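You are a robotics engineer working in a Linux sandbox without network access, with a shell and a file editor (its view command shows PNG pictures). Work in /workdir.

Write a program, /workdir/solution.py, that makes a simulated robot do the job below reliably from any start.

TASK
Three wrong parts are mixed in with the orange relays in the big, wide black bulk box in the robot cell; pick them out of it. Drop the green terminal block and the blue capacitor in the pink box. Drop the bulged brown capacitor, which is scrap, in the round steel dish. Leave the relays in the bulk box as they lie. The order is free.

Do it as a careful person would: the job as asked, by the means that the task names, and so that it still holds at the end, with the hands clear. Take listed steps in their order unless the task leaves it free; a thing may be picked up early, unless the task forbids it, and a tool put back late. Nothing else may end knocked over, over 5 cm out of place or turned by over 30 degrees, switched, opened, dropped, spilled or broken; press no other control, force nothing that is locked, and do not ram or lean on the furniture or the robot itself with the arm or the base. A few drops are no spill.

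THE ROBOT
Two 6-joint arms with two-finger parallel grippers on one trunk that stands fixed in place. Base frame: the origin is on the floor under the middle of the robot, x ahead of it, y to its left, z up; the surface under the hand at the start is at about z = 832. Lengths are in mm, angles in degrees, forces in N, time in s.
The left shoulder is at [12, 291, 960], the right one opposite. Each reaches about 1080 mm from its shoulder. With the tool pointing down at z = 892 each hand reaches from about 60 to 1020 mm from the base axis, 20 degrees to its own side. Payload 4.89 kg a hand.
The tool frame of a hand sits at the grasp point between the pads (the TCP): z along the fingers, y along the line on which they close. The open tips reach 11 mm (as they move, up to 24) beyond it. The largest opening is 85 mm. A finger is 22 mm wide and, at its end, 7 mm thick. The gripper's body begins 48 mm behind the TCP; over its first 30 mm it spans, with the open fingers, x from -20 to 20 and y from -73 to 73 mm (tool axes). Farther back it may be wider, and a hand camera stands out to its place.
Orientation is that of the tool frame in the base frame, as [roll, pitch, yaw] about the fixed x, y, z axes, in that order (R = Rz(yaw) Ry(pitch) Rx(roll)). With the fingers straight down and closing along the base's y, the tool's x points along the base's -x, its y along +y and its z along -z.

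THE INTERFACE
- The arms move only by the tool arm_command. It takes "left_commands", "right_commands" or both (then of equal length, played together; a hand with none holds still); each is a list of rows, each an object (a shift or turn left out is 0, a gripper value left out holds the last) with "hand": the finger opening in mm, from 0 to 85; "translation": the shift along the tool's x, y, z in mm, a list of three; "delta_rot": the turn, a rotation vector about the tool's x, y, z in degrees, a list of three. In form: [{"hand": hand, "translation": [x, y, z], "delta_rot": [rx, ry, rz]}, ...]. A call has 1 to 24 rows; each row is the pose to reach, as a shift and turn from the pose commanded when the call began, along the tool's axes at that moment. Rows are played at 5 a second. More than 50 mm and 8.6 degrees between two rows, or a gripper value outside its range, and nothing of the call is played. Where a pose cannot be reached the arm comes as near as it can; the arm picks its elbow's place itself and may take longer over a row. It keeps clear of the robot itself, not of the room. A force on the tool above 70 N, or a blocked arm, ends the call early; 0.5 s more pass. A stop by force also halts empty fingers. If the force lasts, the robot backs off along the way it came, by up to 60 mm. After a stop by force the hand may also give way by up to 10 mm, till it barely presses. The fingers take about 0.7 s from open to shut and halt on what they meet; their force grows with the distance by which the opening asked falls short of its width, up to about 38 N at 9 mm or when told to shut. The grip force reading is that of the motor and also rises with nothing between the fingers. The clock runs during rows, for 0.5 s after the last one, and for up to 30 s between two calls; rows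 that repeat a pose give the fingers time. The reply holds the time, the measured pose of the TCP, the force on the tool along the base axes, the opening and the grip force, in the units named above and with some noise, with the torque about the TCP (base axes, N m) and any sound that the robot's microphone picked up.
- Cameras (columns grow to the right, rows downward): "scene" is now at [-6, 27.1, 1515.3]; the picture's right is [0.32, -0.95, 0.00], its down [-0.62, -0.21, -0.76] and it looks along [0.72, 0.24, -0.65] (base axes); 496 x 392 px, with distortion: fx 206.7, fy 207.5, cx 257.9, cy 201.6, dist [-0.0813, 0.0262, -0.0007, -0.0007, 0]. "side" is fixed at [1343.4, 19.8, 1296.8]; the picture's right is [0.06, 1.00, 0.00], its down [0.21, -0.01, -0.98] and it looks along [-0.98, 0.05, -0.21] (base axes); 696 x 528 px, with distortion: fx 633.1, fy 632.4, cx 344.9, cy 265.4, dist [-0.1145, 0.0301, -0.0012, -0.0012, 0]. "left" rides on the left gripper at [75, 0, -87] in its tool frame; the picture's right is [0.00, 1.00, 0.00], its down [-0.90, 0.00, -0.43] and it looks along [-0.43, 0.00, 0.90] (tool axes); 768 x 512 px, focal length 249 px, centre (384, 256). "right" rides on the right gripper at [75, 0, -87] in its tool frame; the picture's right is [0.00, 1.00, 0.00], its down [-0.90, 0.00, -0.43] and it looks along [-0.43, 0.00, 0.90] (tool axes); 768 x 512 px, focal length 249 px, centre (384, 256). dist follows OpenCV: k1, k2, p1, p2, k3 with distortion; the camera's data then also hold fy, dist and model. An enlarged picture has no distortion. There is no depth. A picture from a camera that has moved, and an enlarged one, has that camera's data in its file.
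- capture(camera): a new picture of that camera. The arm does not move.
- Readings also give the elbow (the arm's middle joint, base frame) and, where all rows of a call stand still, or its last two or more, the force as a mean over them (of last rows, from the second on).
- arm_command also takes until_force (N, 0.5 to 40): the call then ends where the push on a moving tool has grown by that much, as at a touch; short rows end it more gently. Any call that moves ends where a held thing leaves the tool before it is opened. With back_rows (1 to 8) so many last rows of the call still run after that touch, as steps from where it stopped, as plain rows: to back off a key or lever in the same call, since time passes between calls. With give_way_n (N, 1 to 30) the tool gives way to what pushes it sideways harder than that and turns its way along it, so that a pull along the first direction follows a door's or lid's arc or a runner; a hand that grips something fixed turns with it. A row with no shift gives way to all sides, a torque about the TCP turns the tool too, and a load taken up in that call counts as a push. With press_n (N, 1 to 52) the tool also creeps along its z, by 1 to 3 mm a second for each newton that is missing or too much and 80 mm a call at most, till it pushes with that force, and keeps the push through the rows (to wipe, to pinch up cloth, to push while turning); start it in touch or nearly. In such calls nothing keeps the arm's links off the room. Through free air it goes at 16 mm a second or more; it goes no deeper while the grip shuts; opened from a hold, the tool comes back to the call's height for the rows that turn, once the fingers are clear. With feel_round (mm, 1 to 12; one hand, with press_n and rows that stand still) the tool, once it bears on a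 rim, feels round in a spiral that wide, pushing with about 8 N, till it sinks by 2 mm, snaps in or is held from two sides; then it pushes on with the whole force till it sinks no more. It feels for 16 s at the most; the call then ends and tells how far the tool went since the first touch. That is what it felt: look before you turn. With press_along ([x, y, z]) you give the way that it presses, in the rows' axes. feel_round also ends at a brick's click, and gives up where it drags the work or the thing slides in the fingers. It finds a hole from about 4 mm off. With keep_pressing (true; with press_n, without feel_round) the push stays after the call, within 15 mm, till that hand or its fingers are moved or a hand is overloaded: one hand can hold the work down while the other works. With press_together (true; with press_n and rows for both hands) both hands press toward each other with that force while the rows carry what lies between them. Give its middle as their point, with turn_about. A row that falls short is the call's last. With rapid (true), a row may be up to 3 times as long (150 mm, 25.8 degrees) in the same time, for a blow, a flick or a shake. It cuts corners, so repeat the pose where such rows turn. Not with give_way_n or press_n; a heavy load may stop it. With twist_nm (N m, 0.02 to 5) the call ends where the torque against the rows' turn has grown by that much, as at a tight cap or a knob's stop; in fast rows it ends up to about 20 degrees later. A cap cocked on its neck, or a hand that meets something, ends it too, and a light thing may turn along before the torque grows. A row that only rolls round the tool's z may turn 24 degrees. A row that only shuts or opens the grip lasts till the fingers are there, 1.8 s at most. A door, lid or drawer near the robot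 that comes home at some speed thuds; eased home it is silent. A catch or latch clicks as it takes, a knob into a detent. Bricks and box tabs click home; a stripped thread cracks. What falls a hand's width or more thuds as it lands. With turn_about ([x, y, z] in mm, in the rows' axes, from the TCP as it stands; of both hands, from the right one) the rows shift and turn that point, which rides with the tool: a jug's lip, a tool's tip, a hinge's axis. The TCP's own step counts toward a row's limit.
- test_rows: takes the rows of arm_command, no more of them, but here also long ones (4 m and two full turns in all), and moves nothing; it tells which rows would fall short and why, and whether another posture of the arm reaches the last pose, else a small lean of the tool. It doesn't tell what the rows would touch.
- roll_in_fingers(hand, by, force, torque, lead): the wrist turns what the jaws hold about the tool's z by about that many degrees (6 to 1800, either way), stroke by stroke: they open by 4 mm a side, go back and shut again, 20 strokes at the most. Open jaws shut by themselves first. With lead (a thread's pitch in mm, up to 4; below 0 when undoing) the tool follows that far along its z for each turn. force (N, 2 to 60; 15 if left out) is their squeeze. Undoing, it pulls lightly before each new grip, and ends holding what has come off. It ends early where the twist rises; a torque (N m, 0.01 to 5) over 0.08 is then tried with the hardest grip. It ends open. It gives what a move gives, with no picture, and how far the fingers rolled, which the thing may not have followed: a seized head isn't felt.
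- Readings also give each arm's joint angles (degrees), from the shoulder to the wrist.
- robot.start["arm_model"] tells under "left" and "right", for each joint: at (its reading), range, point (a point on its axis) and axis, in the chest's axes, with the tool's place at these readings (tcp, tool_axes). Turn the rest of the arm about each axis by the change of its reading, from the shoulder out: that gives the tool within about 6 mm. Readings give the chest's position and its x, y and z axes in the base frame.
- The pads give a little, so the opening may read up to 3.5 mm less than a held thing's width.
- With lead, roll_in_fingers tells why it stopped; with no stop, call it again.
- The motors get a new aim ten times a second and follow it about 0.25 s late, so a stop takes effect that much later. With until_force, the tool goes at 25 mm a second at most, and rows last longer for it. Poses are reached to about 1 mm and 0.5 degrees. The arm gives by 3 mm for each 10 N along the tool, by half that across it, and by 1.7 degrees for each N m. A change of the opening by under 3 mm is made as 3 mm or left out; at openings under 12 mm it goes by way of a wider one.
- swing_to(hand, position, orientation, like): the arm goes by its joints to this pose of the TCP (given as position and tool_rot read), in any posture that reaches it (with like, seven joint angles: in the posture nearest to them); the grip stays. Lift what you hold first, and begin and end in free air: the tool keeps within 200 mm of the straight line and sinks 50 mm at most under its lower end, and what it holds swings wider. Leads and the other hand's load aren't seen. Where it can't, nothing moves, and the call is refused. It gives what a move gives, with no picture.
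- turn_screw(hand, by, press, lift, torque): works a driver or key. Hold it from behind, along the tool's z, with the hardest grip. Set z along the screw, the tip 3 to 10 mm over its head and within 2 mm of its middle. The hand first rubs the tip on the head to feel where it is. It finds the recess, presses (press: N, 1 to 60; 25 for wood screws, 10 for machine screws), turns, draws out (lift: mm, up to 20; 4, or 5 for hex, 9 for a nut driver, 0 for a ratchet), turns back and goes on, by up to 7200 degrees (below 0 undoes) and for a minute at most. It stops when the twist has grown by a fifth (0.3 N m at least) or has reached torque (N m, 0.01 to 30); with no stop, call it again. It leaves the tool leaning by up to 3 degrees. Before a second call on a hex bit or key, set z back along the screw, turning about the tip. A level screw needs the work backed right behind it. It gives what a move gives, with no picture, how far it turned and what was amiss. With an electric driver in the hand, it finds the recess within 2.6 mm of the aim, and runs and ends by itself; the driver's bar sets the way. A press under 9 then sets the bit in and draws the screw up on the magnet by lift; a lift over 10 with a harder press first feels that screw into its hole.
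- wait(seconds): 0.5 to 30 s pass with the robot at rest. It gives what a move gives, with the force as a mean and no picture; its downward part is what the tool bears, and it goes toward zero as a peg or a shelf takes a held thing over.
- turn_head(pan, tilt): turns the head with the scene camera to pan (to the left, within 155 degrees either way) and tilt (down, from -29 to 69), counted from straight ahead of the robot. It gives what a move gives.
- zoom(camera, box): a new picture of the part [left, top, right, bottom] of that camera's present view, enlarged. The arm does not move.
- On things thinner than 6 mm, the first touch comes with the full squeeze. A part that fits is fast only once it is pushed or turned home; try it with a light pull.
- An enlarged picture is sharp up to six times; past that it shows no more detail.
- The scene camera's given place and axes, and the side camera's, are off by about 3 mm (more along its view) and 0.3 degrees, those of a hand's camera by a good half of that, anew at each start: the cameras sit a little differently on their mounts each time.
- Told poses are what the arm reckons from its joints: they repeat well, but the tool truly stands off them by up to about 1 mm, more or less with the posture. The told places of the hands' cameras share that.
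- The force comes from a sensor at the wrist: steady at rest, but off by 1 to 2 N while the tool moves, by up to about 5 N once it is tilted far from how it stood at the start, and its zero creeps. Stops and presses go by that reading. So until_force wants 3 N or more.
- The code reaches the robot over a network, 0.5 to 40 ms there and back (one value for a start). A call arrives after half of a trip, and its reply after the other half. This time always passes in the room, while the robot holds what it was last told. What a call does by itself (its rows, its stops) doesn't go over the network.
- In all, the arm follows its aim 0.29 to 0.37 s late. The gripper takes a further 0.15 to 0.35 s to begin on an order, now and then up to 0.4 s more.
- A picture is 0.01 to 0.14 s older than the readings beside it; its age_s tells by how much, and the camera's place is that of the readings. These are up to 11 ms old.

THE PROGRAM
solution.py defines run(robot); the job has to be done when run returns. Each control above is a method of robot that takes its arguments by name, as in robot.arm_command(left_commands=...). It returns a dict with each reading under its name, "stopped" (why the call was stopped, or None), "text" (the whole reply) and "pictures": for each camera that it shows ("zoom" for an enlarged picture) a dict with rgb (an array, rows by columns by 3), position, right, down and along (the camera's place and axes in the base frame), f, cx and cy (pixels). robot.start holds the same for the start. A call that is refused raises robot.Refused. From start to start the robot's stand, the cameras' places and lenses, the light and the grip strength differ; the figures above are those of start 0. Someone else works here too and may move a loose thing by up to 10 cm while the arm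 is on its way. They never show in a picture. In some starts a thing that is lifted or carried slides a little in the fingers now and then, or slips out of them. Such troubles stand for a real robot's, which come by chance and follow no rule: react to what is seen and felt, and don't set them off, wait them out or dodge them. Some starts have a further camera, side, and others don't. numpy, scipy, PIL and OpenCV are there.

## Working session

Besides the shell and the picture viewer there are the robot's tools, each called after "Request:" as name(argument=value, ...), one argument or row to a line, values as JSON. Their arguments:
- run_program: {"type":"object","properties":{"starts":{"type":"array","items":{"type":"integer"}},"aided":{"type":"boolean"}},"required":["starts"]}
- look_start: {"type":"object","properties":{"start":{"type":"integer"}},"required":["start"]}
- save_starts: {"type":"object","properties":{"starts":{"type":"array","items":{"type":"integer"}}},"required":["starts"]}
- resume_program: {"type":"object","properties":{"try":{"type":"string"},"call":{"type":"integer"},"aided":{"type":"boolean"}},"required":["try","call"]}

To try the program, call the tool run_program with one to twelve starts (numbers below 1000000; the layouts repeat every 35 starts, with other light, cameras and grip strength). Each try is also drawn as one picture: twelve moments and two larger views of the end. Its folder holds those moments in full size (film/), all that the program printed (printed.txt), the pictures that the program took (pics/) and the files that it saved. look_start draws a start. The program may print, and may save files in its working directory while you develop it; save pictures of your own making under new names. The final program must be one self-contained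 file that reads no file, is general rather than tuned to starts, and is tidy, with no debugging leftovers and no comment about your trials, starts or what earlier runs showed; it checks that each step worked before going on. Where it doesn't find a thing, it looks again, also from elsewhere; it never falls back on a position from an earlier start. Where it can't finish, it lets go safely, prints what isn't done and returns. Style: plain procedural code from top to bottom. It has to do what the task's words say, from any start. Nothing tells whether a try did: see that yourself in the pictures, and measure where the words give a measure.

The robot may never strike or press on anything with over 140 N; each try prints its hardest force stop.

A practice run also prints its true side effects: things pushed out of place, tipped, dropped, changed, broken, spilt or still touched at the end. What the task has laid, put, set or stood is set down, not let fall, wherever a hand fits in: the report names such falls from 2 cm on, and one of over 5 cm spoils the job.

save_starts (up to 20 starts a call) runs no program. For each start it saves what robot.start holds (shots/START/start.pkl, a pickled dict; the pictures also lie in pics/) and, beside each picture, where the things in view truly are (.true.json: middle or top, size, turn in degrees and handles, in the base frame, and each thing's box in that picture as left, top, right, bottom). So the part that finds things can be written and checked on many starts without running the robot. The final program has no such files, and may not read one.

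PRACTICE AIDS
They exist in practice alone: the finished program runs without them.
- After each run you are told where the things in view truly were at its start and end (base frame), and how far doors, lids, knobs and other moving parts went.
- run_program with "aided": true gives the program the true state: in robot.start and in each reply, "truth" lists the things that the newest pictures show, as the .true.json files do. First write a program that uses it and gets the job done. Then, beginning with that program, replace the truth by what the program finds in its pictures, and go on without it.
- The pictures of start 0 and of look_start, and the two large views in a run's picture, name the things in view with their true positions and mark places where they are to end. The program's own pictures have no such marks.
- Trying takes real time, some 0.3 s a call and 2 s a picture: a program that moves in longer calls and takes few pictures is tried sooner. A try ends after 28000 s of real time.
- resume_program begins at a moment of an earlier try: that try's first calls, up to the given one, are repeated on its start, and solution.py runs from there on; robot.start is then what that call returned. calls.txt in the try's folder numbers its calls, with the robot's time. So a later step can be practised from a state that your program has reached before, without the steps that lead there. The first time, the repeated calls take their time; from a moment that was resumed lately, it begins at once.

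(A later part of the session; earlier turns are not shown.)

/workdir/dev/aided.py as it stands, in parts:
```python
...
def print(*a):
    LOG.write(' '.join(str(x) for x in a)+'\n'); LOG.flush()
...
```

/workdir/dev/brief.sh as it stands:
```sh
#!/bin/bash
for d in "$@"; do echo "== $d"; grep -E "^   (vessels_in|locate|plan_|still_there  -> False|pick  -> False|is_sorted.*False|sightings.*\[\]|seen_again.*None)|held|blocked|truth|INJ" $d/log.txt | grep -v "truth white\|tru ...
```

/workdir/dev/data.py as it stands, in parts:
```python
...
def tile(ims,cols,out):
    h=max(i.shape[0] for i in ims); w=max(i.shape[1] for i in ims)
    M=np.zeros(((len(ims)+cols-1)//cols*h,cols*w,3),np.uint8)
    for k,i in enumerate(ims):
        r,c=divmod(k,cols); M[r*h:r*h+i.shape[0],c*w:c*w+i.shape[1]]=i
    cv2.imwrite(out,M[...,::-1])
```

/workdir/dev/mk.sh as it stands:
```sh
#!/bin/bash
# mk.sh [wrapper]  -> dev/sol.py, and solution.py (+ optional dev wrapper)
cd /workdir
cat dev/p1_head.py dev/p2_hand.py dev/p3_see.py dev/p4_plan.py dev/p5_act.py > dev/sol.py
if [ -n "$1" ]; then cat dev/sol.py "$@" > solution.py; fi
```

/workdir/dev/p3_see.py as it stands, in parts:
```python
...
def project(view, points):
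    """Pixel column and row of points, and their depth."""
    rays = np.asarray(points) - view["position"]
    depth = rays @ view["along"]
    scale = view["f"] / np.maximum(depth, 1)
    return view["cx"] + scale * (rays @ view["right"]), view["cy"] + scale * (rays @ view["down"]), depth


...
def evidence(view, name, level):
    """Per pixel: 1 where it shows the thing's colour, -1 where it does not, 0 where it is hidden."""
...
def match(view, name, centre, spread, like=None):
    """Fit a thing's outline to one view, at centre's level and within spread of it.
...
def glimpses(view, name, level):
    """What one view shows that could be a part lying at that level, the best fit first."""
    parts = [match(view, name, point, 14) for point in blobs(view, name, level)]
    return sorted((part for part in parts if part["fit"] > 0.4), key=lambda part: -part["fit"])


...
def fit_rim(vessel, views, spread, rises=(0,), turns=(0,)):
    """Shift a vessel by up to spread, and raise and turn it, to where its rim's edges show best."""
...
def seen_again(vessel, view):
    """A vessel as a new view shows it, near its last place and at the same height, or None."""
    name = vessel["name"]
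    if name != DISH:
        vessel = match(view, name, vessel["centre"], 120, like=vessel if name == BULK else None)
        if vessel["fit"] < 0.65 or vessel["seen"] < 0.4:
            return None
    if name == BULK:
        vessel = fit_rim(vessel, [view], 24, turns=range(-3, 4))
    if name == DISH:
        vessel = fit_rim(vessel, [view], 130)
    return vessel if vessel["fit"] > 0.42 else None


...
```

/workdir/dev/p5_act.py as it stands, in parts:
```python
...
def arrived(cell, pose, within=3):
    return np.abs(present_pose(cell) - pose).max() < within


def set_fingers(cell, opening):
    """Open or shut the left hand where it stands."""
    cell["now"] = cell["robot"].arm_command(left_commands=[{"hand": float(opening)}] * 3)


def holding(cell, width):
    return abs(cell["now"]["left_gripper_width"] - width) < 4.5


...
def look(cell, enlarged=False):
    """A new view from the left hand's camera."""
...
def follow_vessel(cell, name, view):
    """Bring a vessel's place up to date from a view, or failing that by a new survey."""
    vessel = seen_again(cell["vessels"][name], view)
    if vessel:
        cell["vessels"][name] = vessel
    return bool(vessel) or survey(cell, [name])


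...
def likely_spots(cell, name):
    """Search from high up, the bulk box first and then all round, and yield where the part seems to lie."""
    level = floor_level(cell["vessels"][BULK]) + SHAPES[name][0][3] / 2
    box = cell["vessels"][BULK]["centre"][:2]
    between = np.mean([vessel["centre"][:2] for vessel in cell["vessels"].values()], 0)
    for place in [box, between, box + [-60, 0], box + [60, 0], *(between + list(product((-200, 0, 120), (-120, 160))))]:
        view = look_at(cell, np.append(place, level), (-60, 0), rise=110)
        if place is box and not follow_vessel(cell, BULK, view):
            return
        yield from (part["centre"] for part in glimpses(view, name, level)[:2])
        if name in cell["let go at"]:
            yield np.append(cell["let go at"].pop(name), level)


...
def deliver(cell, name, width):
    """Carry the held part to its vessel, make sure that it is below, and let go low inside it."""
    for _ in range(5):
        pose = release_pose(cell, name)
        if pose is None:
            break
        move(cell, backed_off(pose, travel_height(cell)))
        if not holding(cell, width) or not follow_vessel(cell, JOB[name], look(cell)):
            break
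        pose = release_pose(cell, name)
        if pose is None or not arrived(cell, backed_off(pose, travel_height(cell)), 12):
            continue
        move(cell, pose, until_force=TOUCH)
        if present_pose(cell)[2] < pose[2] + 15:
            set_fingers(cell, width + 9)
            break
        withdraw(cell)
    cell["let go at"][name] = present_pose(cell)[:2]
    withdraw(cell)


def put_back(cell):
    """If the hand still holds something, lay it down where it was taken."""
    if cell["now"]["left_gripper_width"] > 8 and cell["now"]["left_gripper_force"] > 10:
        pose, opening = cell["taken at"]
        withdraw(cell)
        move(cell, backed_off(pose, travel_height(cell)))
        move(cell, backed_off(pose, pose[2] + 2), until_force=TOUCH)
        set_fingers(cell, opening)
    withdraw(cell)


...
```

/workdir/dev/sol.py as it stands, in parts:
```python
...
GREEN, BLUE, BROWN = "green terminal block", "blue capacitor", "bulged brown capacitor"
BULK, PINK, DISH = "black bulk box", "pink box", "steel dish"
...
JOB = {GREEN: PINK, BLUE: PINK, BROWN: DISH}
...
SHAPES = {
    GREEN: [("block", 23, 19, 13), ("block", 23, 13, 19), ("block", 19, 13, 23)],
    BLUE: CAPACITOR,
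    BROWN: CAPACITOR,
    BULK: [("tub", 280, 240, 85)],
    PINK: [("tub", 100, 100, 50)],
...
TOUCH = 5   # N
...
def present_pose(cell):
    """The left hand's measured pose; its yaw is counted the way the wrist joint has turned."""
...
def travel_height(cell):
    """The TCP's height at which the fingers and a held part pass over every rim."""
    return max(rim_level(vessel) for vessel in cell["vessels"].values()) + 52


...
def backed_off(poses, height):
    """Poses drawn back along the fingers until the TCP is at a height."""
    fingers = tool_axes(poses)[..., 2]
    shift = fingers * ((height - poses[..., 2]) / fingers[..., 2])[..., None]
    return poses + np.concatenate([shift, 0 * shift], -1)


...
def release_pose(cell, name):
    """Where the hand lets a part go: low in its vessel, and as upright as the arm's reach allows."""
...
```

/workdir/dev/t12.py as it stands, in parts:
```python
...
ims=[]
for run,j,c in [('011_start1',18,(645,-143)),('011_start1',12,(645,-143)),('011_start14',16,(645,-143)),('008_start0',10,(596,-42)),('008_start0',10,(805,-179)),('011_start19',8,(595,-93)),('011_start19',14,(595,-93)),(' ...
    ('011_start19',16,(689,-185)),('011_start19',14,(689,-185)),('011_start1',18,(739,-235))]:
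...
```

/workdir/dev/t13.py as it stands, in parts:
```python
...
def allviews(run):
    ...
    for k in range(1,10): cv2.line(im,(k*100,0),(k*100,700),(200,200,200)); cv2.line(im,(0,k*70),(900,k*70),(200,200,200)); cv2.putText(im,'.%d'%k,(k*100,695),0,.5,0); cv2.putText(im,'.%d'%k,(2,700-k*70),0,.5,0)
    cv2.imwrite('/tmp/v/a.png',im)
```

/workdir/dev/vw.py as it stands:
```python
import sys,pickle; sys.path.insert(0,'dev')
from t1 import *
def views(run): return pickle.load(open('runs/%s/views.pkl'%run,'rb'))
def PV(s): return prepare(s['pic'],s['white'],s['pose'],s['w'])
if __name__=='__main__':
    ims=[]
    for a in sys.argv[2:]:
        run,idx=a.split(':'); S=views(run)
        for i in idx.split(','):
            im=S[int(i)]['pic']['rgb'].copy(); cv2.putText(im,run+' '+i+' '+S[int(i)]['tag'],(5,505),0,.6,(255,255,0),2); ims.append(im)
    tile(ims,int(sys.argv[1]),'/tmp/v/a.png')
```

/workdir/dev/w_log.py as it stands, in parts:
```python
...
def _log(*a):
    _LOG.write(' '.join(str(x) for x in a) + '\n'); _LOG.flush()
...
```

```bash
cd /workdir && cat > dev/t15.py <<'EOF'
import sys; sys.path.insert(0,'dev')
from t13 import *
ims=[]
for run,jj in [('007_start25',26),('007_start15',17),('011_start14',9),('007_start17',7),('011_start19',19),('011_start19',4)]:
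    for j,s,v in allviews('runs/'+run):
        if j==jj:
            im=v['rgb'].copy(); e=evidence(v,BROWN,949)>0; im[e]=im[e]//2+np.uint8([0,127,127])
            for g in glimpses(v,BROWN,949):
                u,w,_=project(v,g['centre']); cv2.putText(im,'%.2f/%.2f'%(g['fit'],g['seen']),(int(np.clip(u-30,0,670)),int(np.clip(w,15,505))),0,.6,(255,255,0),2)
            ims.append(cv2.resize(im,None,fx=.66,fy=.66,interpolation=cv2.INTER_AREA))
tile(ims,3,'/tmp/v/a.png')
EOF
python3 dev/t15.py
```

```text
(no output)
```

View /tmp/v/a.png

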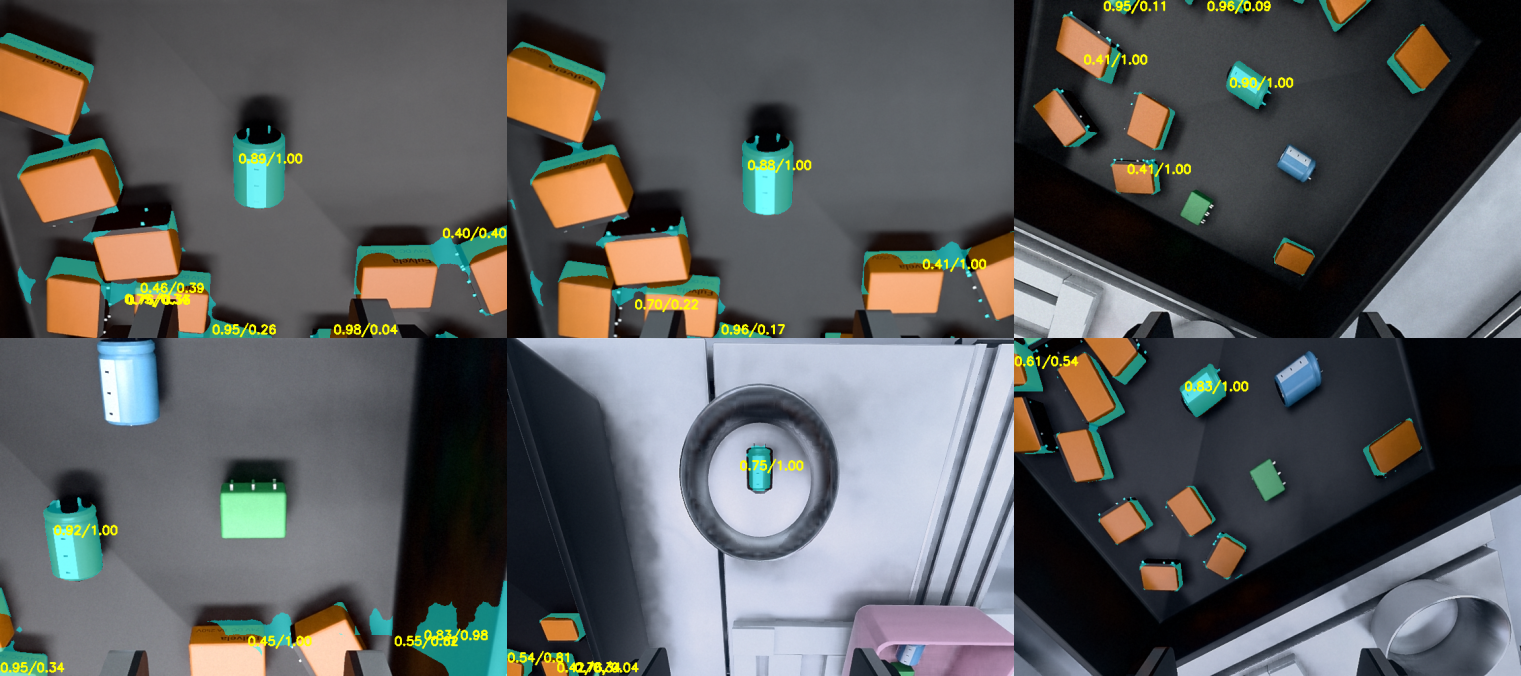

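```bash
cd /workdir && python3 - <<'EOF'
def sub(p,a,b):
    s=open(p).read(); assert s.count(a)==1,(p,a,s.count(a)); open(p,'w').write(s.replace(a,b))
sub('dev/p3_see.py','''    return sorted((part for part in parts if part["fit"] > 0.4), key=lambda part: -part["fit"])
''','''    parts = [part for part in parts if part["fit"] > 0.4 and part["seen"] > 0.5]
    return sorted(parts, key=lambda part: -part["fit"] * part["seen"])
''')
sub('dev/p5_act.py','''        yield from (part["centre"] for part in glimpses(view, name, level)[:2])
''','''        spots = [part["centre"] for part in glimpses(view, name, level)]
        yield from [spot for spot in spots if np.linalg.norm(spot[:2] - place) < 220][:2]
''')
EOF
dev/mk.sh dev/w_log.py
```

```text
(no output)
```

Request:
run_program(
  starts=[36],
  aided=true,
)

```text
start 36: the program ran to its end; ended at 147 s after 70 calls; force stops 0; side effects: none; picture: runs/013_start36/film.png
truly, at the start (base frame, mm): green terminal block middle [730.0, -170.0, 946.0], turned 90.0 degrees; pink antistatic box middle [808.0, 128.0, 988.0], turned 90.0 degrees; blue capacitor middle [684.0, -210.0, 949.0], turned 90.0 degrees; bulged brown capacitor middle [739.0, -235.0, 949.0], turned 90.0 degrees; steel dish middle [670.0, 0.0, 969.0], turned 90.0 degrees; orange relay middle [650.0, -304.0, 947.0], turned 171.0 degrees; orange relay middle [646.0, -142.0, 947.0], turned 4.0 degrees; orange relay middle [711.0, -308.0, 947.0], turned -113.0 degrees
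truly, at the end (base frame, mm): green terminal block middle [824.0, 128.0, 972.0], turned 1.0 degrees; pink antistatic box middle [808.0, 128.0, 988.0], turned 90.0 degrees; blue capacitor middle [797.0, 127.0, 977.0], turned -87.0 degrees; bulged brown capacitor middle [676.0, -1.0, 957.0], turned -90.0 degrees; steel dish middle [670.0, 0.0, 969.0], turned 90.0 degrees; orange relay middle [789.0, -139.0, 947.0], turned -152.0 degrees; orange relay middle [646.0, -142.0, 947.0], turned 4.0 degrees; orange relay middle [844.0, -152.0, 947.0], turned 148.0 degrees; narrow white tray middle [920.0, 50.0, 953.0], turned 90.0 degrees; orange relay middle [793.0, -180.0, 947.0], turned -89.0 degrees; black bulk box middle [750.0, -225.0, 978.0], turned 90.0 degrees; orange relay middle [841.0, -201.0, 947.0], turned 177.0 degrees; orange relay middle [836.0, -247.0, 947.0], turned -112.0 degrees; orange relay middle [804.0, -271.0, 947.0], turned -98.0 degrees; orange relay middle [774.0, -282.0, 947.0], turned 96.0 degrees; orange relay middle [855.0, -279.0, 947.0], turned 64.0 degrees
All three parts are sorted.
```

```bash
cd /workdir && W=420 dev/brief.sh runs/013_*; grep -E "seen_again|release_pose" runs/013_start36/log.txt | cut -c1-170; python3 dev/vw.py 2 013_start36:0,1
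```

```text
== runs/013_start36
 vessels_in -> {<black [ 747. -225.5 975.7] yaw 0 fit 0.82 seen 0.96 err [-3. -0.5 -2.3]>, <steel [670. -1.5 965.2] yaw 0 fit 0.86 seen 0.00 err [ 0. -1.5 -3.8]>, <pink [807.1 126.8 982.4] yaw -90 fit 0.96 seen 1.00 err [-0.9 -1.2 -5.6]>} (9.4s)
 locate ['green'] -> [<green [ 730.4 -168.4 943.7] yaw -88 fit 0.91 seen 1.00 err [ 0.4 1.6 -2.3]>, .] (17.4s)
 plan_grasp -> [[ 730.2 -164.5 962.1 92. 0.4 -12. ], 32.0, 19] (0.2s)
 locate ['blue '] -> [<blue [ 684.9 -209.1 946.2] yaw 0 fit 0.92 seen 1.00 err [ 0.9 0.9 -2.8]>, .] (12.5s)
 plan_grasp -> [[ 686.6 -209.1 962.1 -180. 12. 0. ], 32.0, 18] (0.2s)
 locate ['bulge'] -> [<bulge [ 741.2 -235.6 946.2] yaw 1 fit 0.92 seen 1.00 err [ 2.2 -0.6 -2.8]>, .] (12.9s)
 plan_grasp -> [[ 739.2 -235.6 962.8 -179. 24. 0.4], 32.0, 18] (0.2s)
   seen_again  -> <black ('tub', 280, 240, 85) [ 753.1 -227.   975.7] yaw 0 fit 0.66 seen 0.97 err [ 3.1 -2.  -2.3]> (0.5s)
   release_pose ['green'] -> [824.1 126.8 996.1   0.    0.   -0. ] (0.0s)
   seen_again  -> <pink  ('tub', 100, 100, 50) [805.3 127.7 982.4] yaw -90 fit 0.90 seen 0.89 err [-2.7 -0.3 -5.6]> (0.3s)
   release_pose ['green'] -> [822.3 127.7 996.1   0.    0.   -0. ] (0.0s)
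   seen_again  -> <pink  ('tub', 100, 100, 50) [808.9 127.7 982.4] yaw -90 fit 0.95 seen 0.99 err [ 0.9 -0.3 -5.6]> (0.3s)
   seen_again  -> <black ('tub', 280, 240, 85) [ 748.6 -227.   975.7] yaw 0 fit 0.66 seen 0.97 err [-1.4 -2.  -2.3]> (0.5s)
   release_pose ['blue '] -> [791.9 127.7 996.1   0.    0.   -0. ] (0.0s)
   seen_again  -> <pink  ('tub', 100, 100, 50) [804.3 126.8 982.4] yaw -90 fit 0.81 seen 0.70 err [-3.7 -1.2 -5.6]> (0.3s)
   release_pose ['blue '] -> [787.3 126.8 996.1   0.    0.   -0. ] (0.0s)
   seen_again  -> <pink  ('tub', 100, 100, 50) [809.8 128.6 982.4] yaw -90 fit 0.92 seen 0.99 err [ 1.8  0.6 -5.6]> (0.2s)
   seen_again  -> <black ('tub', 280, 240, 85) [ 753.1 -228.5  975.7] yaw 0 fit 0.43 seen 0.87 err [ 3.1 -3.5 -2.3]> (0.5s)
   release_pose ['bulge'] -> [670.   -1.5 978.9   0.    0.   -0. ] (0.0s)
   seen_again  -> <steel ('drum', 91, 91, 50) [668.5  -1.5 965.2] yaw 0 fit 0.51 seen 0.00 err [-1.5 -1.5 -3.8]> (0.0s)
   release_pose ['bulge'] -> [668.5  -1.5 978.9   0.    0.   -0. ] (0.0s)
   seen_again  -> <steel ('drum', 91, 91, 50) [670.    0.  965.2] yaw 0 fit 0.89 seen 0.00 err [ 0.   0.  -3.8]> (0.0s)
```

View /tmp/v/a.png

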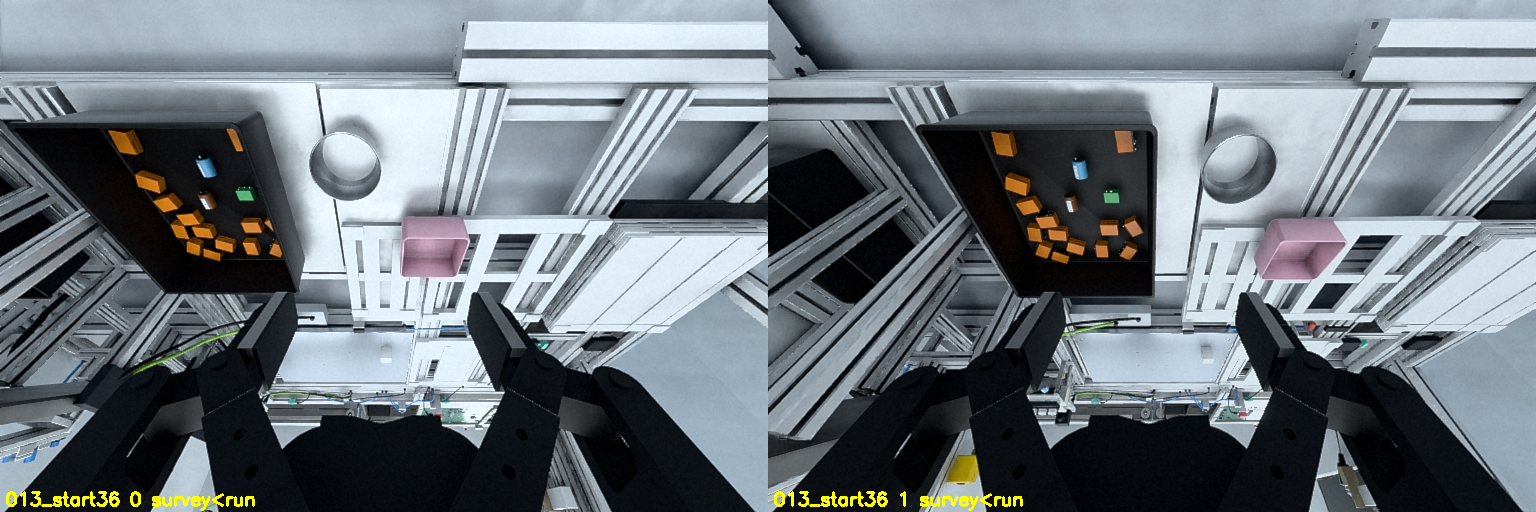

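```bash
cd /workdir && grep -E "look [0-9]+ (look_at<likely|deliver)" runs/013_start36/log.txt; grep -B3 -E "look [0-9]+ look_at<likely" runs/013_start36/log.txt | grep viewing; python3 dev/vw.py 2 013_start36:2,14,12,18
```

```text
    look 2 look_at<likely_spots
    look 6 deliver<sort_part
    look 8 look_at<likely_spots
    look 12 deliver<sort_part
    look 14 look_at<likely_spots
    look 18 deliver<sort_part
   viewing_pose  -> [ 711.  -173.  1180.2   90.    14.6  -13.7] (0.1s)
   viewing_pose  -> [ 680.5 -185.3 1180.2  120.    14.6  -13.6] (0.1s)
   viewing_pose  -> [ 759.4 -193.4 1180.2   60.    21.9  -20.5] (0.1s)
```

View /tmp/v/a.png

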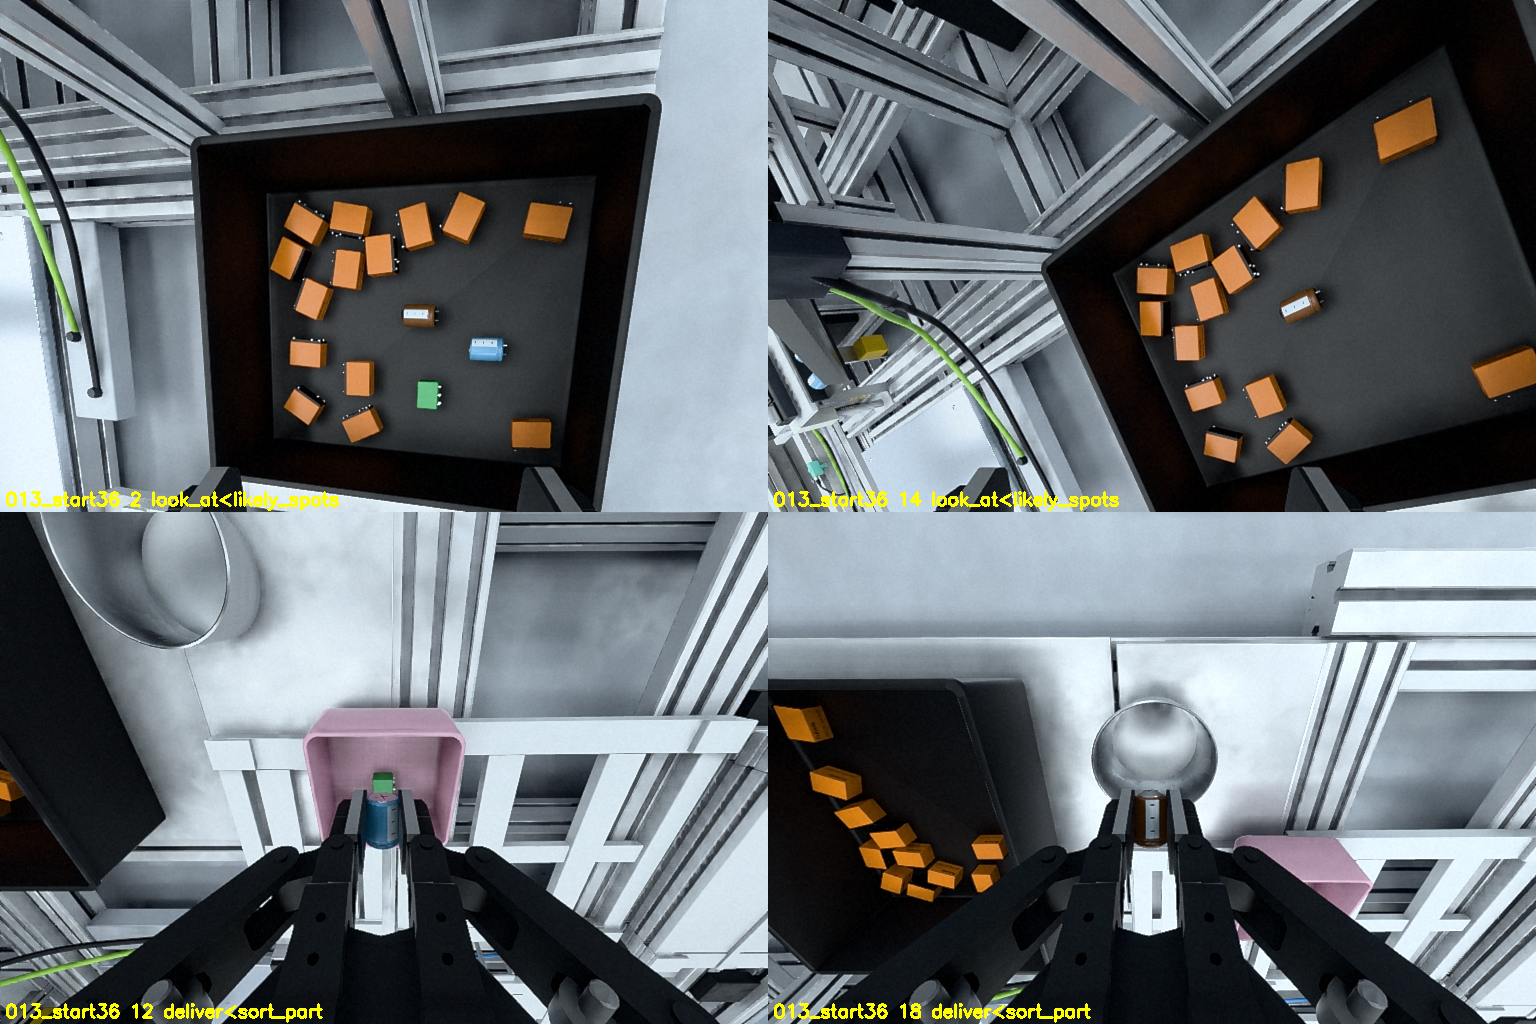

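```bash
cd /workdir && cat > dev/t16.py <<'EOF'
import sys; sys.path.insert(0,'dev')
from vw import *
for run in sys.argv[1:]:
    S=views(run.split('/')[-1]); out=[]
    for j,s in enumerate(S):
        if s['tag'].startswith(('deliver','look_at<is_sorted')):
            v=PV(s); c=np.array([t for t in s['truth'] if t['name']==DISH][0]['centre'],float)
            if np.linalg.norm(s['pose'][:2]-c[:2])>90: continue
            d=dict(name=DISH,shape=SHAPES[DISH][0],yaw=0,centre=c)
            f=fit_rim(d,[v],130)['fit']
            g=max(fit_rim(dict(d,centre=c+[x,y,0]),[v],35)['fit'] for x in (-140,-70,0,70,140) for y in (-140,-70,0,70,140) if x or y)
            out.append('%s %.2f/%.2f'%(s['tag'][:7],f,g))
    print(run,out)
EOF
python3 dev/t16.py runs/008_* runs/011_* runs/013_*
```

```text
runs/008_start0 ['deliver 0.57/0.33', 'look_at 0.89/0.33']
runs/008_start1 ['deliver 0.59/0.34', 'look_at 0.89/0.37']
runs/011_start1 ['deliver 0.53/0.35', 'look_at 0.88/0.29']
runs/011_start14 ['deliver 0.53/0.31', 'look_at 0.89/0.31']
runs/011_start19 ['deliver 0.54/0.31', 'look_at 0.84/0.31']
runs/011_start23 ['deliver 0.51/0.33', 'look_at 0.90/0.29']
runs/011_start25 ['deliver 0.52/0.34', 'look_at 0.87/0.31']
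runs/011_start8 ['deliver 0.51/0.34', 'look_at 0.88/0.25']
runs/013_start36 ['deliver 0.53/0.32', 'look_at 0.82/0.32']
```

```bash
cd /workdir && cat runs/*/log.txt runs/*/printed.txt runs/*/calls.txt 2>/dev/null | grep -oE "stopped[^\[]{0,140}" | sed -E 's/[0-9]+/N/g' | sort | uniq -c | sort -rn | head; head -c 900 runs/013_start36/calls.txt; grep -E "^    #" runs/013_start36/log.txt | sed -n 8,24p | cut -c1-200
```

```text
     32 stopped in row N (left hand): the force on the tool changed by as much as was asked; the c 
     30 stopped in row N (left hand): the force on the tool changed by as much as was asked; the commanded pose now lies on the row's line, as far along as
     22 stopped': None, 'left_position': 
     12 stopped': None}
     10 stopped', 'text', 'time_s', 'left_position', 'left_tool_rot', 'left_force', 'left_wrist_torque', 'left_gripper_width', 'left_gripper_force', 'left_
      4 stopped': "stopped in row N (left hand): the force on the tool changed by as much as was asked; the commanded pose now lies on the row's line, as f
      4 stopped', 'text', 'N.N times; it has an f, cx and cy of its own', 'truth', 'pictures']
      3 stopped', 'text', 'taken', 'truth', 'pictures']
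      2 stopped in row N (left hand): the held thing left the tool; the commanded pose is now the measured one'] 
      1 stopped in row N (right hand): the arm was blocked (forearm on something outside); the commanded pose is now the measured one
1 2.8 s arm_command
2 5.4 s arm_command
3 8.2 s arm_command
4 8.2 s capture
5 10.4 s arm_command
6 10.4 s capture
7 23.2 s arm_command
8 23.2 s zoom
9 25.7 s arm_command
10 25.7 s zoom
11 27.8 s arm_command
12 27.8 s zoom
13 30.2 s arm_command
14 34.0 s arm_command
15 34.0 s capture
16 36.2 s arm_command
17 37.1 s arm_command
18 38.9 s arm_command
19 40.5 s arm_command
20 44.2 s arm_command
21 44.2 s capture
22 48.1 s arm_command
23 49.6 s arm_command
24 50.8 s arm_command
25 53.4 s arm_command
26 53.4 s zoom
27 58.3 s arm_command
28 58.3 s zoom
29 60.8 s arm_command
30 60.8 s zoom
31 62.4 s arm_command
32 62.4 s zoom
33 68.6 s arm_command
34 73.5 s arm_command
35 77.2 s arm_command
36 77.2 s capture
37 79.5 s arm_command
38 80.3 s arm_command
39 82.2 s arm_command
40 83.8 s arm_command
41 89.3 s arm_command
42 90.7 s arm_command
43 90.7 s capture
44 94.6 s arm_command
45 96.3 s arm_comm    #13 t30 6 rows  [ 729.4 -141.7 1071.1   92.3    0.1  -12. ] w 32.5 0.0 F [-0.4, -1.0, 0.2]  
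    #14 t34 4 rows feel [ 730.1 -157.8  993.5   91.8    0.4  -12. ] w 32.5 0.1 F [-0.3, -1.3, 0.1]  
    #16 t36 2 rows feel [ 730.4 -163.8  964.5   91.8    0.4  -12. ] w 32.5 0.1 F [-0.3, -0.9, 1.6] stopped in row 2 (left hand): the force on the tool changed by as much as was asked; the c 
    #17 t37 1 rows  [ 730.2 -164.   965.3   91.8    0.5  -12. ] w 32.5 0.0 F [-0.2, -1.2, 0.4]  
    #18 t39 3 rows  [ 730.2 -164.   965.3   91.8    0.5  -12. ] w 19.6 34.2 F [-0.2, -1.4, 0.5]  
    #19 t40 5 rows  [ 729.5 -141.3 1070.3   91.8    0.5  -12. ] w 19.6 33.7 F [-0.1, -1.3, -0.9]  
    #20 t44 15 rows  [ 822.4  127.  1069.5    0.1    0.1    0. ] w 19.6 33.7 F [-0.5, -0.1, -0.1]  
    #22 t48 3 rows feel [822.2 127.7 996.4   0.2   0.1   0. ] w 19.6 34.3 F [-0.4, -0.2, -0.1]  
    #23 t50 3 rows  [822.2 127.7 996.4   0.2   0.1   0. ] w 28.3 0.1 F [-0.3, -0.1, 0.1]  
    #24 t51 3 rows  [ 822.5  127.5 1070.3    0.2   -0.1   -0. ] w 28.3 0.0 F [-0.4, 0.0, -0.8]  
    #25 t53 9 rows  [ 843.5  193.2 1070.2   59.9   -0.2   -0.3] w 85.1 0.0 F [-0.6, -0.3, 0.1]  
    #27 t58 18 rows  [ 679.4 -186.1 1177.6  120.1   14.6  -13.3] w 85.1 0.0 F [-0.6, -0.9, 0.3]  
    #29 t61 5 rows  [ 726.7 -160.3 1072.   120.     7.4   -7.5] w 85.1 0.0 F [-0.3, -0.9, -0.1]  
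    #31 t62 4 rows  [ 647.2 -144.7 1070.   119.7    0.1    0.3] w 85.1 0.1 F [0.0, 0.2, -0.3]  
    #33 t69 24 rows  [ 656.2 -178.9 1069.7  -40.1    6.4    0.2] w 31.9 0.2 F [-0.5, 0.4, 0.2]  
    #34 t74 21 rows  [ 663.8 -209.7 1070.2 -179.8   11.6   -0.1] w 31.9 0.1 F [-0.8, 0.4, 0.4]  
    #35 t77 4 rows feel [ 680.  -209.   994.4 -180.    12.    -0.2] w 31.9 0.0 F [-0.6, -0.1, 0.2]  
```

```bash
cd /workdir && grep -l "held thing left" runs/*/log.txt runs/*/printed.txt; for f in $(grep -l "held thing left" runs/*/log.txt runs/*/printed.txt); do grep -B3 -A3 "held thing left" $f | cut -c1-260; done | head -40
```

```text
runs/006_start14/log.txt
runs/005_start1/printed.txt
   LOST at [ 709.2 -131.4 1081.3] now {'name': 'blue capacitor', 'centre': [715.0, -150.0, 949.0], 'size': [18.0, 18.0, 28.0], 'yaw': 25.0, 'tilt': 90, 'foot_top_z': [938.0, 960.0]}
blue capacitor attempt 2 [ 715. -150.  949.] yaw -65.0 lean 9 0
    down2 48.1 ["stopped in row 1 (left hand): the force on the tool changed by as much as was asked; the commanded pose now lies on the row's line, as far along as the tool got"] [713.1, -146.3, 976.5] 34.0
    close 50.0 ['stopped in row 1 (left hand): the held thing left the tool; the commanded pose is now the measured one'] [713.0, -146.0, 981.1] 7.9
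   grip 7.9 0.1 [-0.3, -0.2, 0.6]
   in hand (array([ 0.7,  0.1, 32.4]), 26.0, 90, 7.9)
   in hand (array([ 6.000e-01, -1.000e-01,  1.326e+02]), 26.0, 90, 7.9)
    down2 61.4 ["stopped in row 1 (left hand): the force on the tool changed by as much as was asked; the commanded pose now lies on the row's line, as far along as the tool got"] [727.2, -235.2, 978.8] 34.6
   grip 12.8 6.4 [-0.4, 0.3, 2.6]
   in hand (array([ 1.3,  0.2, 33.8]), 88.0, 89, 12.8)
    lift 64.4 ['stopped in row 3 (left hand): the held thing left the tool; the commanded pose is now the measured one'] [707.5, -234.6, 1021.9] 9.0
   in hand (array([ 2.1,  0.9, 79. ]), 88.0, 90, 9.0)
   LOST at [ 707.5 -234.6 1021.9] now {'name': 'bulged brown capacitor', 'centre': [738.0, -235.0, 949.0], 'size': [18.0, 18.0, 28.0], 'yaw': 88.0, 'tilt': 90, 'foot_top_z': [938.0, 960.0]}
bulged brown capacitor attempt 2 [ 738. -235.  949.] yaw -2.0 lean 24 0
```

```bash
cd /workdir && python3 - <<'EOF'
def sub(p,a,b):
    s=open(p).read(); assert s.count(a)==1,(p,a,s.count(a)); open(p,'w').write(s.replace(a,b))
sub('dev/p5_act.py','''        pose = release_pose(cell, name)
        if pose is None:
            break
        move(cell, backed_off(pose, travel_height(cell)))
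        if not holding(cell, width) or not follow_vessel(cell, JOB[name], look(cell)):
            break
        pose = release_pose(cell, name)
        if pose is None or not arrived(cell, backed_off(pose, travel_height(cell)), 12):
            continue
        move(cell, pose, until_force=TOUCH)
        if present_pose(cell)[2] < pose[2] + 15:
''','''        aimed = release_pose(cell, name)
        if aimed is None or not move(cell, backed_off(aimed, travel_height(cell))):
            break
        if not holding(cell, width) or not follow_vessel(cell, JOB[name], look(cell)):
            break
        pose = release_pose(cell, name)
        if pose is None or np.linalg.norm(pose[:3] - aimed[:3]) > 12:
            continue
        if not move(cell, backed_off(pose, travel_height(cell))):
            break
        move(cell, pose, until_force=TOUCH)
        if present_pose(cell)[2] < pose[2] + 15:
''')
sub('dev/p5_act.py','''def holding(cell, width):
    return abs(cell["now"]["left_gripper_width"] - width) < 4.5
''','''def holding(cell, width=None):
    """Do the fingers press on something, and is it about that wide?"""
    opening = cell["now"]["left_gripper_width"]
    return cell["now"]["left_gripper_force"] > 10 and (opening > 8 if width is None else abs(opening - width) < 4.5)
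''')
sub('dev/p5_act.py','''    if cell["now"]["left_gripper_width"] > 8 and cell["now"]["left_gripper_force"] > 10:
''','''    if holding(cell):
''')
sub('dev/p3_see.py','''    name = vessel["name"]
    if name != DISH:
        vessel = match(view, name, vessel["centre"], 120, like=vessel if name == BULK else None)
        if vessel["fit"] < 0.65 or vessel["seen"] < 0.4:
            return None
    if name == BULK:
        vessel = fit_rim(vessel, [view], 24, turns=range(-3, 4))
    if name == DISH:
        vessel = fit_rim(vessel, [view], 130)
    return vessel if vessel["fit"] > 0.42 else None
''','''    name = vessel["name"]
    if name == DISH:
        dish = fit_rim(vessel, [view], 130)
        return dish if dish["fit"] > 0.43 else None
    box = match(view, name, vessel["centre"], 120, like=vessel if name == BULK else None)
    if box["fit"] < 0.65 or box["seen"] < 0.4:
        return None
    return box if name == PINK else fit_rim(box, [view], 24, turns=range(-3, 4))
''')
EOF
cat > dev/w_drop.py <<'EOF'

# fault injection: each part is lost once on its way to the vessel
_deliver, _move, _INJ = deliver, move, {'done': set(), 'arm': None}
def move(cell, pose, opening=None, until_force=None):
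    if _INJ['arm'] is not None:
        f, _INJ['arm'] = _INJ['arm'], None
        p = present_pose(cell); _move(cell, p + f * (pose - p))
        set_fingers(cell, cell['now']['left_gripper_width'] + 6); set_fingers(cell, 8)
        _log('   INJ drop at', present_pose(cell)); return False
    return _move(cell, pose, opening, until_force)
def deliver(cell, name, width):
    if 'rng' not in _INJ: _INJ['rng'] = np.random.default_rng(int(cell['robot'].start['pictures']['left']['rgb'].sum()))
    if name not in _INJ['done']:
        _INJ['done'].add(name); _INJ['arm'] = _INJ['rng'].uniform(0.1, 0.85)
    return _deliver(cell, name, width)
EOF
dev/mk.sh dev/w_log.py dev/w_drop.py
```

```text
(no output)
```

Request:
run_program(
  starts=[37,38,39],
  aided=true,
)

```text
start 37: the program ran to its end; ended at 519 s after 309 calls; force stops 0; side effects: none; picture: runs/014_start37/film.png
truly, at the start (base frame, mm): green terminal block middle [680.0, -120.0, 946.0], turned 90.0 degrees; pink antistatic box middle [758.0, 178.0, 988.0], turned 90.0 degrees; blue capacitor middle [634.0, -160.0, 949.0], turned 90.0 degrees; bulged brown capacitor middle [689.0, -185.0, 949.0], turned 90.0 degrees; steel dish middle [620.0, 50.0, 969.0], turned 90.0 degrees; orange relay middle [600.0, -255.0, 947.0], turned 171.0 degrees; orange relay middle [661.0, -259.0, 947.0], turned -113.0 degrees; orange relay middle [698.0, -252.0, 947.0], turned -75.0 degrees; orange relay middle [595.0, -93.0, 947.0], turned 4.0 degrees; black bulk box middle [700.0, -175.0, 978.0], turned 90.0 degrees; orange relay middle [723.0, -232.0, 947.0], turned 96.0 degrees; orange relay middle [751.0, -259.0, 947.0], turned -11.0 degrees; orange relay middle [754.0, -221.0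, 947.0], turned -98.0 degrees; orange relay middle [743.0, -130.0, 947.0], turned -89.0 degrees; orange relay middle [790.0, -259.0, 947.0], turned 150.0 degrees; orange relay middle [785.0, -197.0, 947.0], turned -112.0 degrees
truly, at the end (base frame, mm): green terminal block middle [769.0, 179.0, 977.0], turned -3.0 degrees; pink antistatic box middle [758.0, 178.0, 988.0], turned 90.0 degrees; blue capacitor middle [795.0, 179.0, 972.0], turned -180.0 degrees; bulged brown capacitor middle [615.0, 51.0, 957.0], turned -5.0 degrees; steel dish middle [620.0, 50.0, 969.0], turned 90.0 degrees; narrow white tray middle [872.0, 100.0, 953.0], turned 90.0 degrees; white frame tray middle [870.0, 335.0, 954.0], turned 91.0 degrees; orange relay middle [794.0, -103.0, 947.0], turned 148.0 degrees; orange relay middle [739.0, -90.0, 947.0], turned -152.0 degrees; orange relay middle [743.0, -130.0, 947.0], turned -89.0 degrees; orange relay middle [790.0, -151.0, 947.0], turned 177.0 degrees; orange relay middle [595.0, -93.0, 947.0], turned 4.0 degrees; black bulk box middle [700.0, -175.0, 978.0], turned 90.0 degrees; orange relay middle [785.0, -197.0, 947.0], turned -112.0 degrees; orange relay middle [754.0, -221.0, 947.0], turned -98.0 degrees; orange relay middle [805.0, -229.0, 947.0], turned 64.0 degrees
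All three parts are sorted.

start 38: the program ran to its end; ended at 625 s after 330 calls; force stops 0; side effects: none; picture: runs/014_start38/film.png
truly, at the start (base frame, mm): green terminal block middle [680.0, -70.0, 946.0], turned 90.0 degrees; pink antistatic box middle [758.0, 228.0, 988.0], turned 90.0 degrees; blue capacitor middle [634.0, -110.0, 949.0], turned 90.0 degrees; bulged brown capacitor middle [689.0, -135.0, 949.0], turned 90.0 degrees; steel dish middle [620.0, 100.0, 969.0], turned 90.0 degrees; orange relay middle [600.0, -205.0, 947.0], turned 171.0 degrees; orange relay middle [595.0, -43.0, 947.0], turned 4.0 degrees
truly, at the end (base frame, mm): green terminal block middle [771.0, 229.0, 972.0], turned -88.0 degrees; pink antistatic box middle [758.0, 228.0, 988.0], turned 90.0 degrees; blue capacitor middle [715.0, 142.0, 953.0], turned 90.0 degrees; bulged brown capacitor middle [617.0, 99.0, 957.0], turned 90.0 degrees; steel dish middle [620.0, 100.0, 969.0], turned 90.0 degrees; narrow white tray middle [870.0, 150.0, 953.0], turned 90.0 degrees; orange relay middle [739.0, -40.0, 947.0], turned -152.0 degrees; orange relay middle [794.0, -53.0, 947.0], turned 148.0 degrees; orange relay middle [595.0, -43.0, 947.0], turned 4.0 degrees; orange relay middle [743.0, -80.0, 947.0], turned -89.0 degrees; white frame tray middle [870.0, 385.0, 954.0], turned 90.0 degrees; orange relay middle [790.0, -101.0, 947.0], turned 177.0 degrees; black bulk box middle [700.0, -125.0, 978.0], turned 90.0 degrees; orange relay middle [785.0, -147.0, 947.0], turned -112.0 degrees; orange relay middle [754.0, -171.0, 947.0], turned -98.0 degrees; orange relay middle [723.0, -182.0, 947.0], turned 96.0 degrees
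Not done: the blue capacitor is not seen in the pink box.

start 39: the program ran to its end; ended at 457 s after 215 calls; force stops 0; side effects: none; picture: runs/014_start39/film.png
truly, at the start (base frame, mm): green terminal block middle [730.0, -170.0, 946.0], turned 90.0 degrees; pink antistatic box middle [808.0, 128.0, 988.0], turned 90.0 degrees; blue capacitor middle [684.0, -210.0, 949.0], turned 90.0 degrees; bulged brown capacitor middle [739.0, -235.0, 949.0], turned 90.0 degrees; steel dish middle [670.0, 0.0, 969.0], turned 90.0 degrees
truly, at the end (base frame, mm): green terminal block middle [847.0, 127.0, 974.0], turned 175.0 degrees; pink antistatic box middle [808.0, 128.0, 988.0], turned 90.0 degrees; blue capacitor middle [831.0, 126.0, 973.0], turned 180.0 degrees; bulged brown capacitor middle [667.0, -5.0, 957.0], turned 90.0 degrees; steel dish middle [670.0, 0.0, 969.0], turned 90.0 degrees; orange relay middle [789.0, -139.0, 947.0], turned -152.0 degrees; narrow white tray middle [920.0, 50.0, 953.0], turned 89.0 degrees; orange relay middle [844.0, -153.0, 947.0], turned 148.0 degrees; orange relay middle [793.0, -180.0, 947.0], turned -89.0 degrees; black bulk box middle [750.0, -225.0, 978.0], turned 90.0 degrees; orange relay middle [840.0, -201.0, 947.0], turned 177.0 degrees; orange relay middle [835.0, -247.0, 947.0], turned -112.0 degrees; orange relay middle [804.0, -271.0, 947.0], turned -98.0 degrees; orange relay middle [773.0, -282.0, 947.0], turned 96.0 degrees; orange relay middle [855.0, -279.0, 947.0], turned 64.0 degrees; orange relay middle [748.0, -302.0, 947.0], turned -75.0 degrees
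All three parts are sorted.
```

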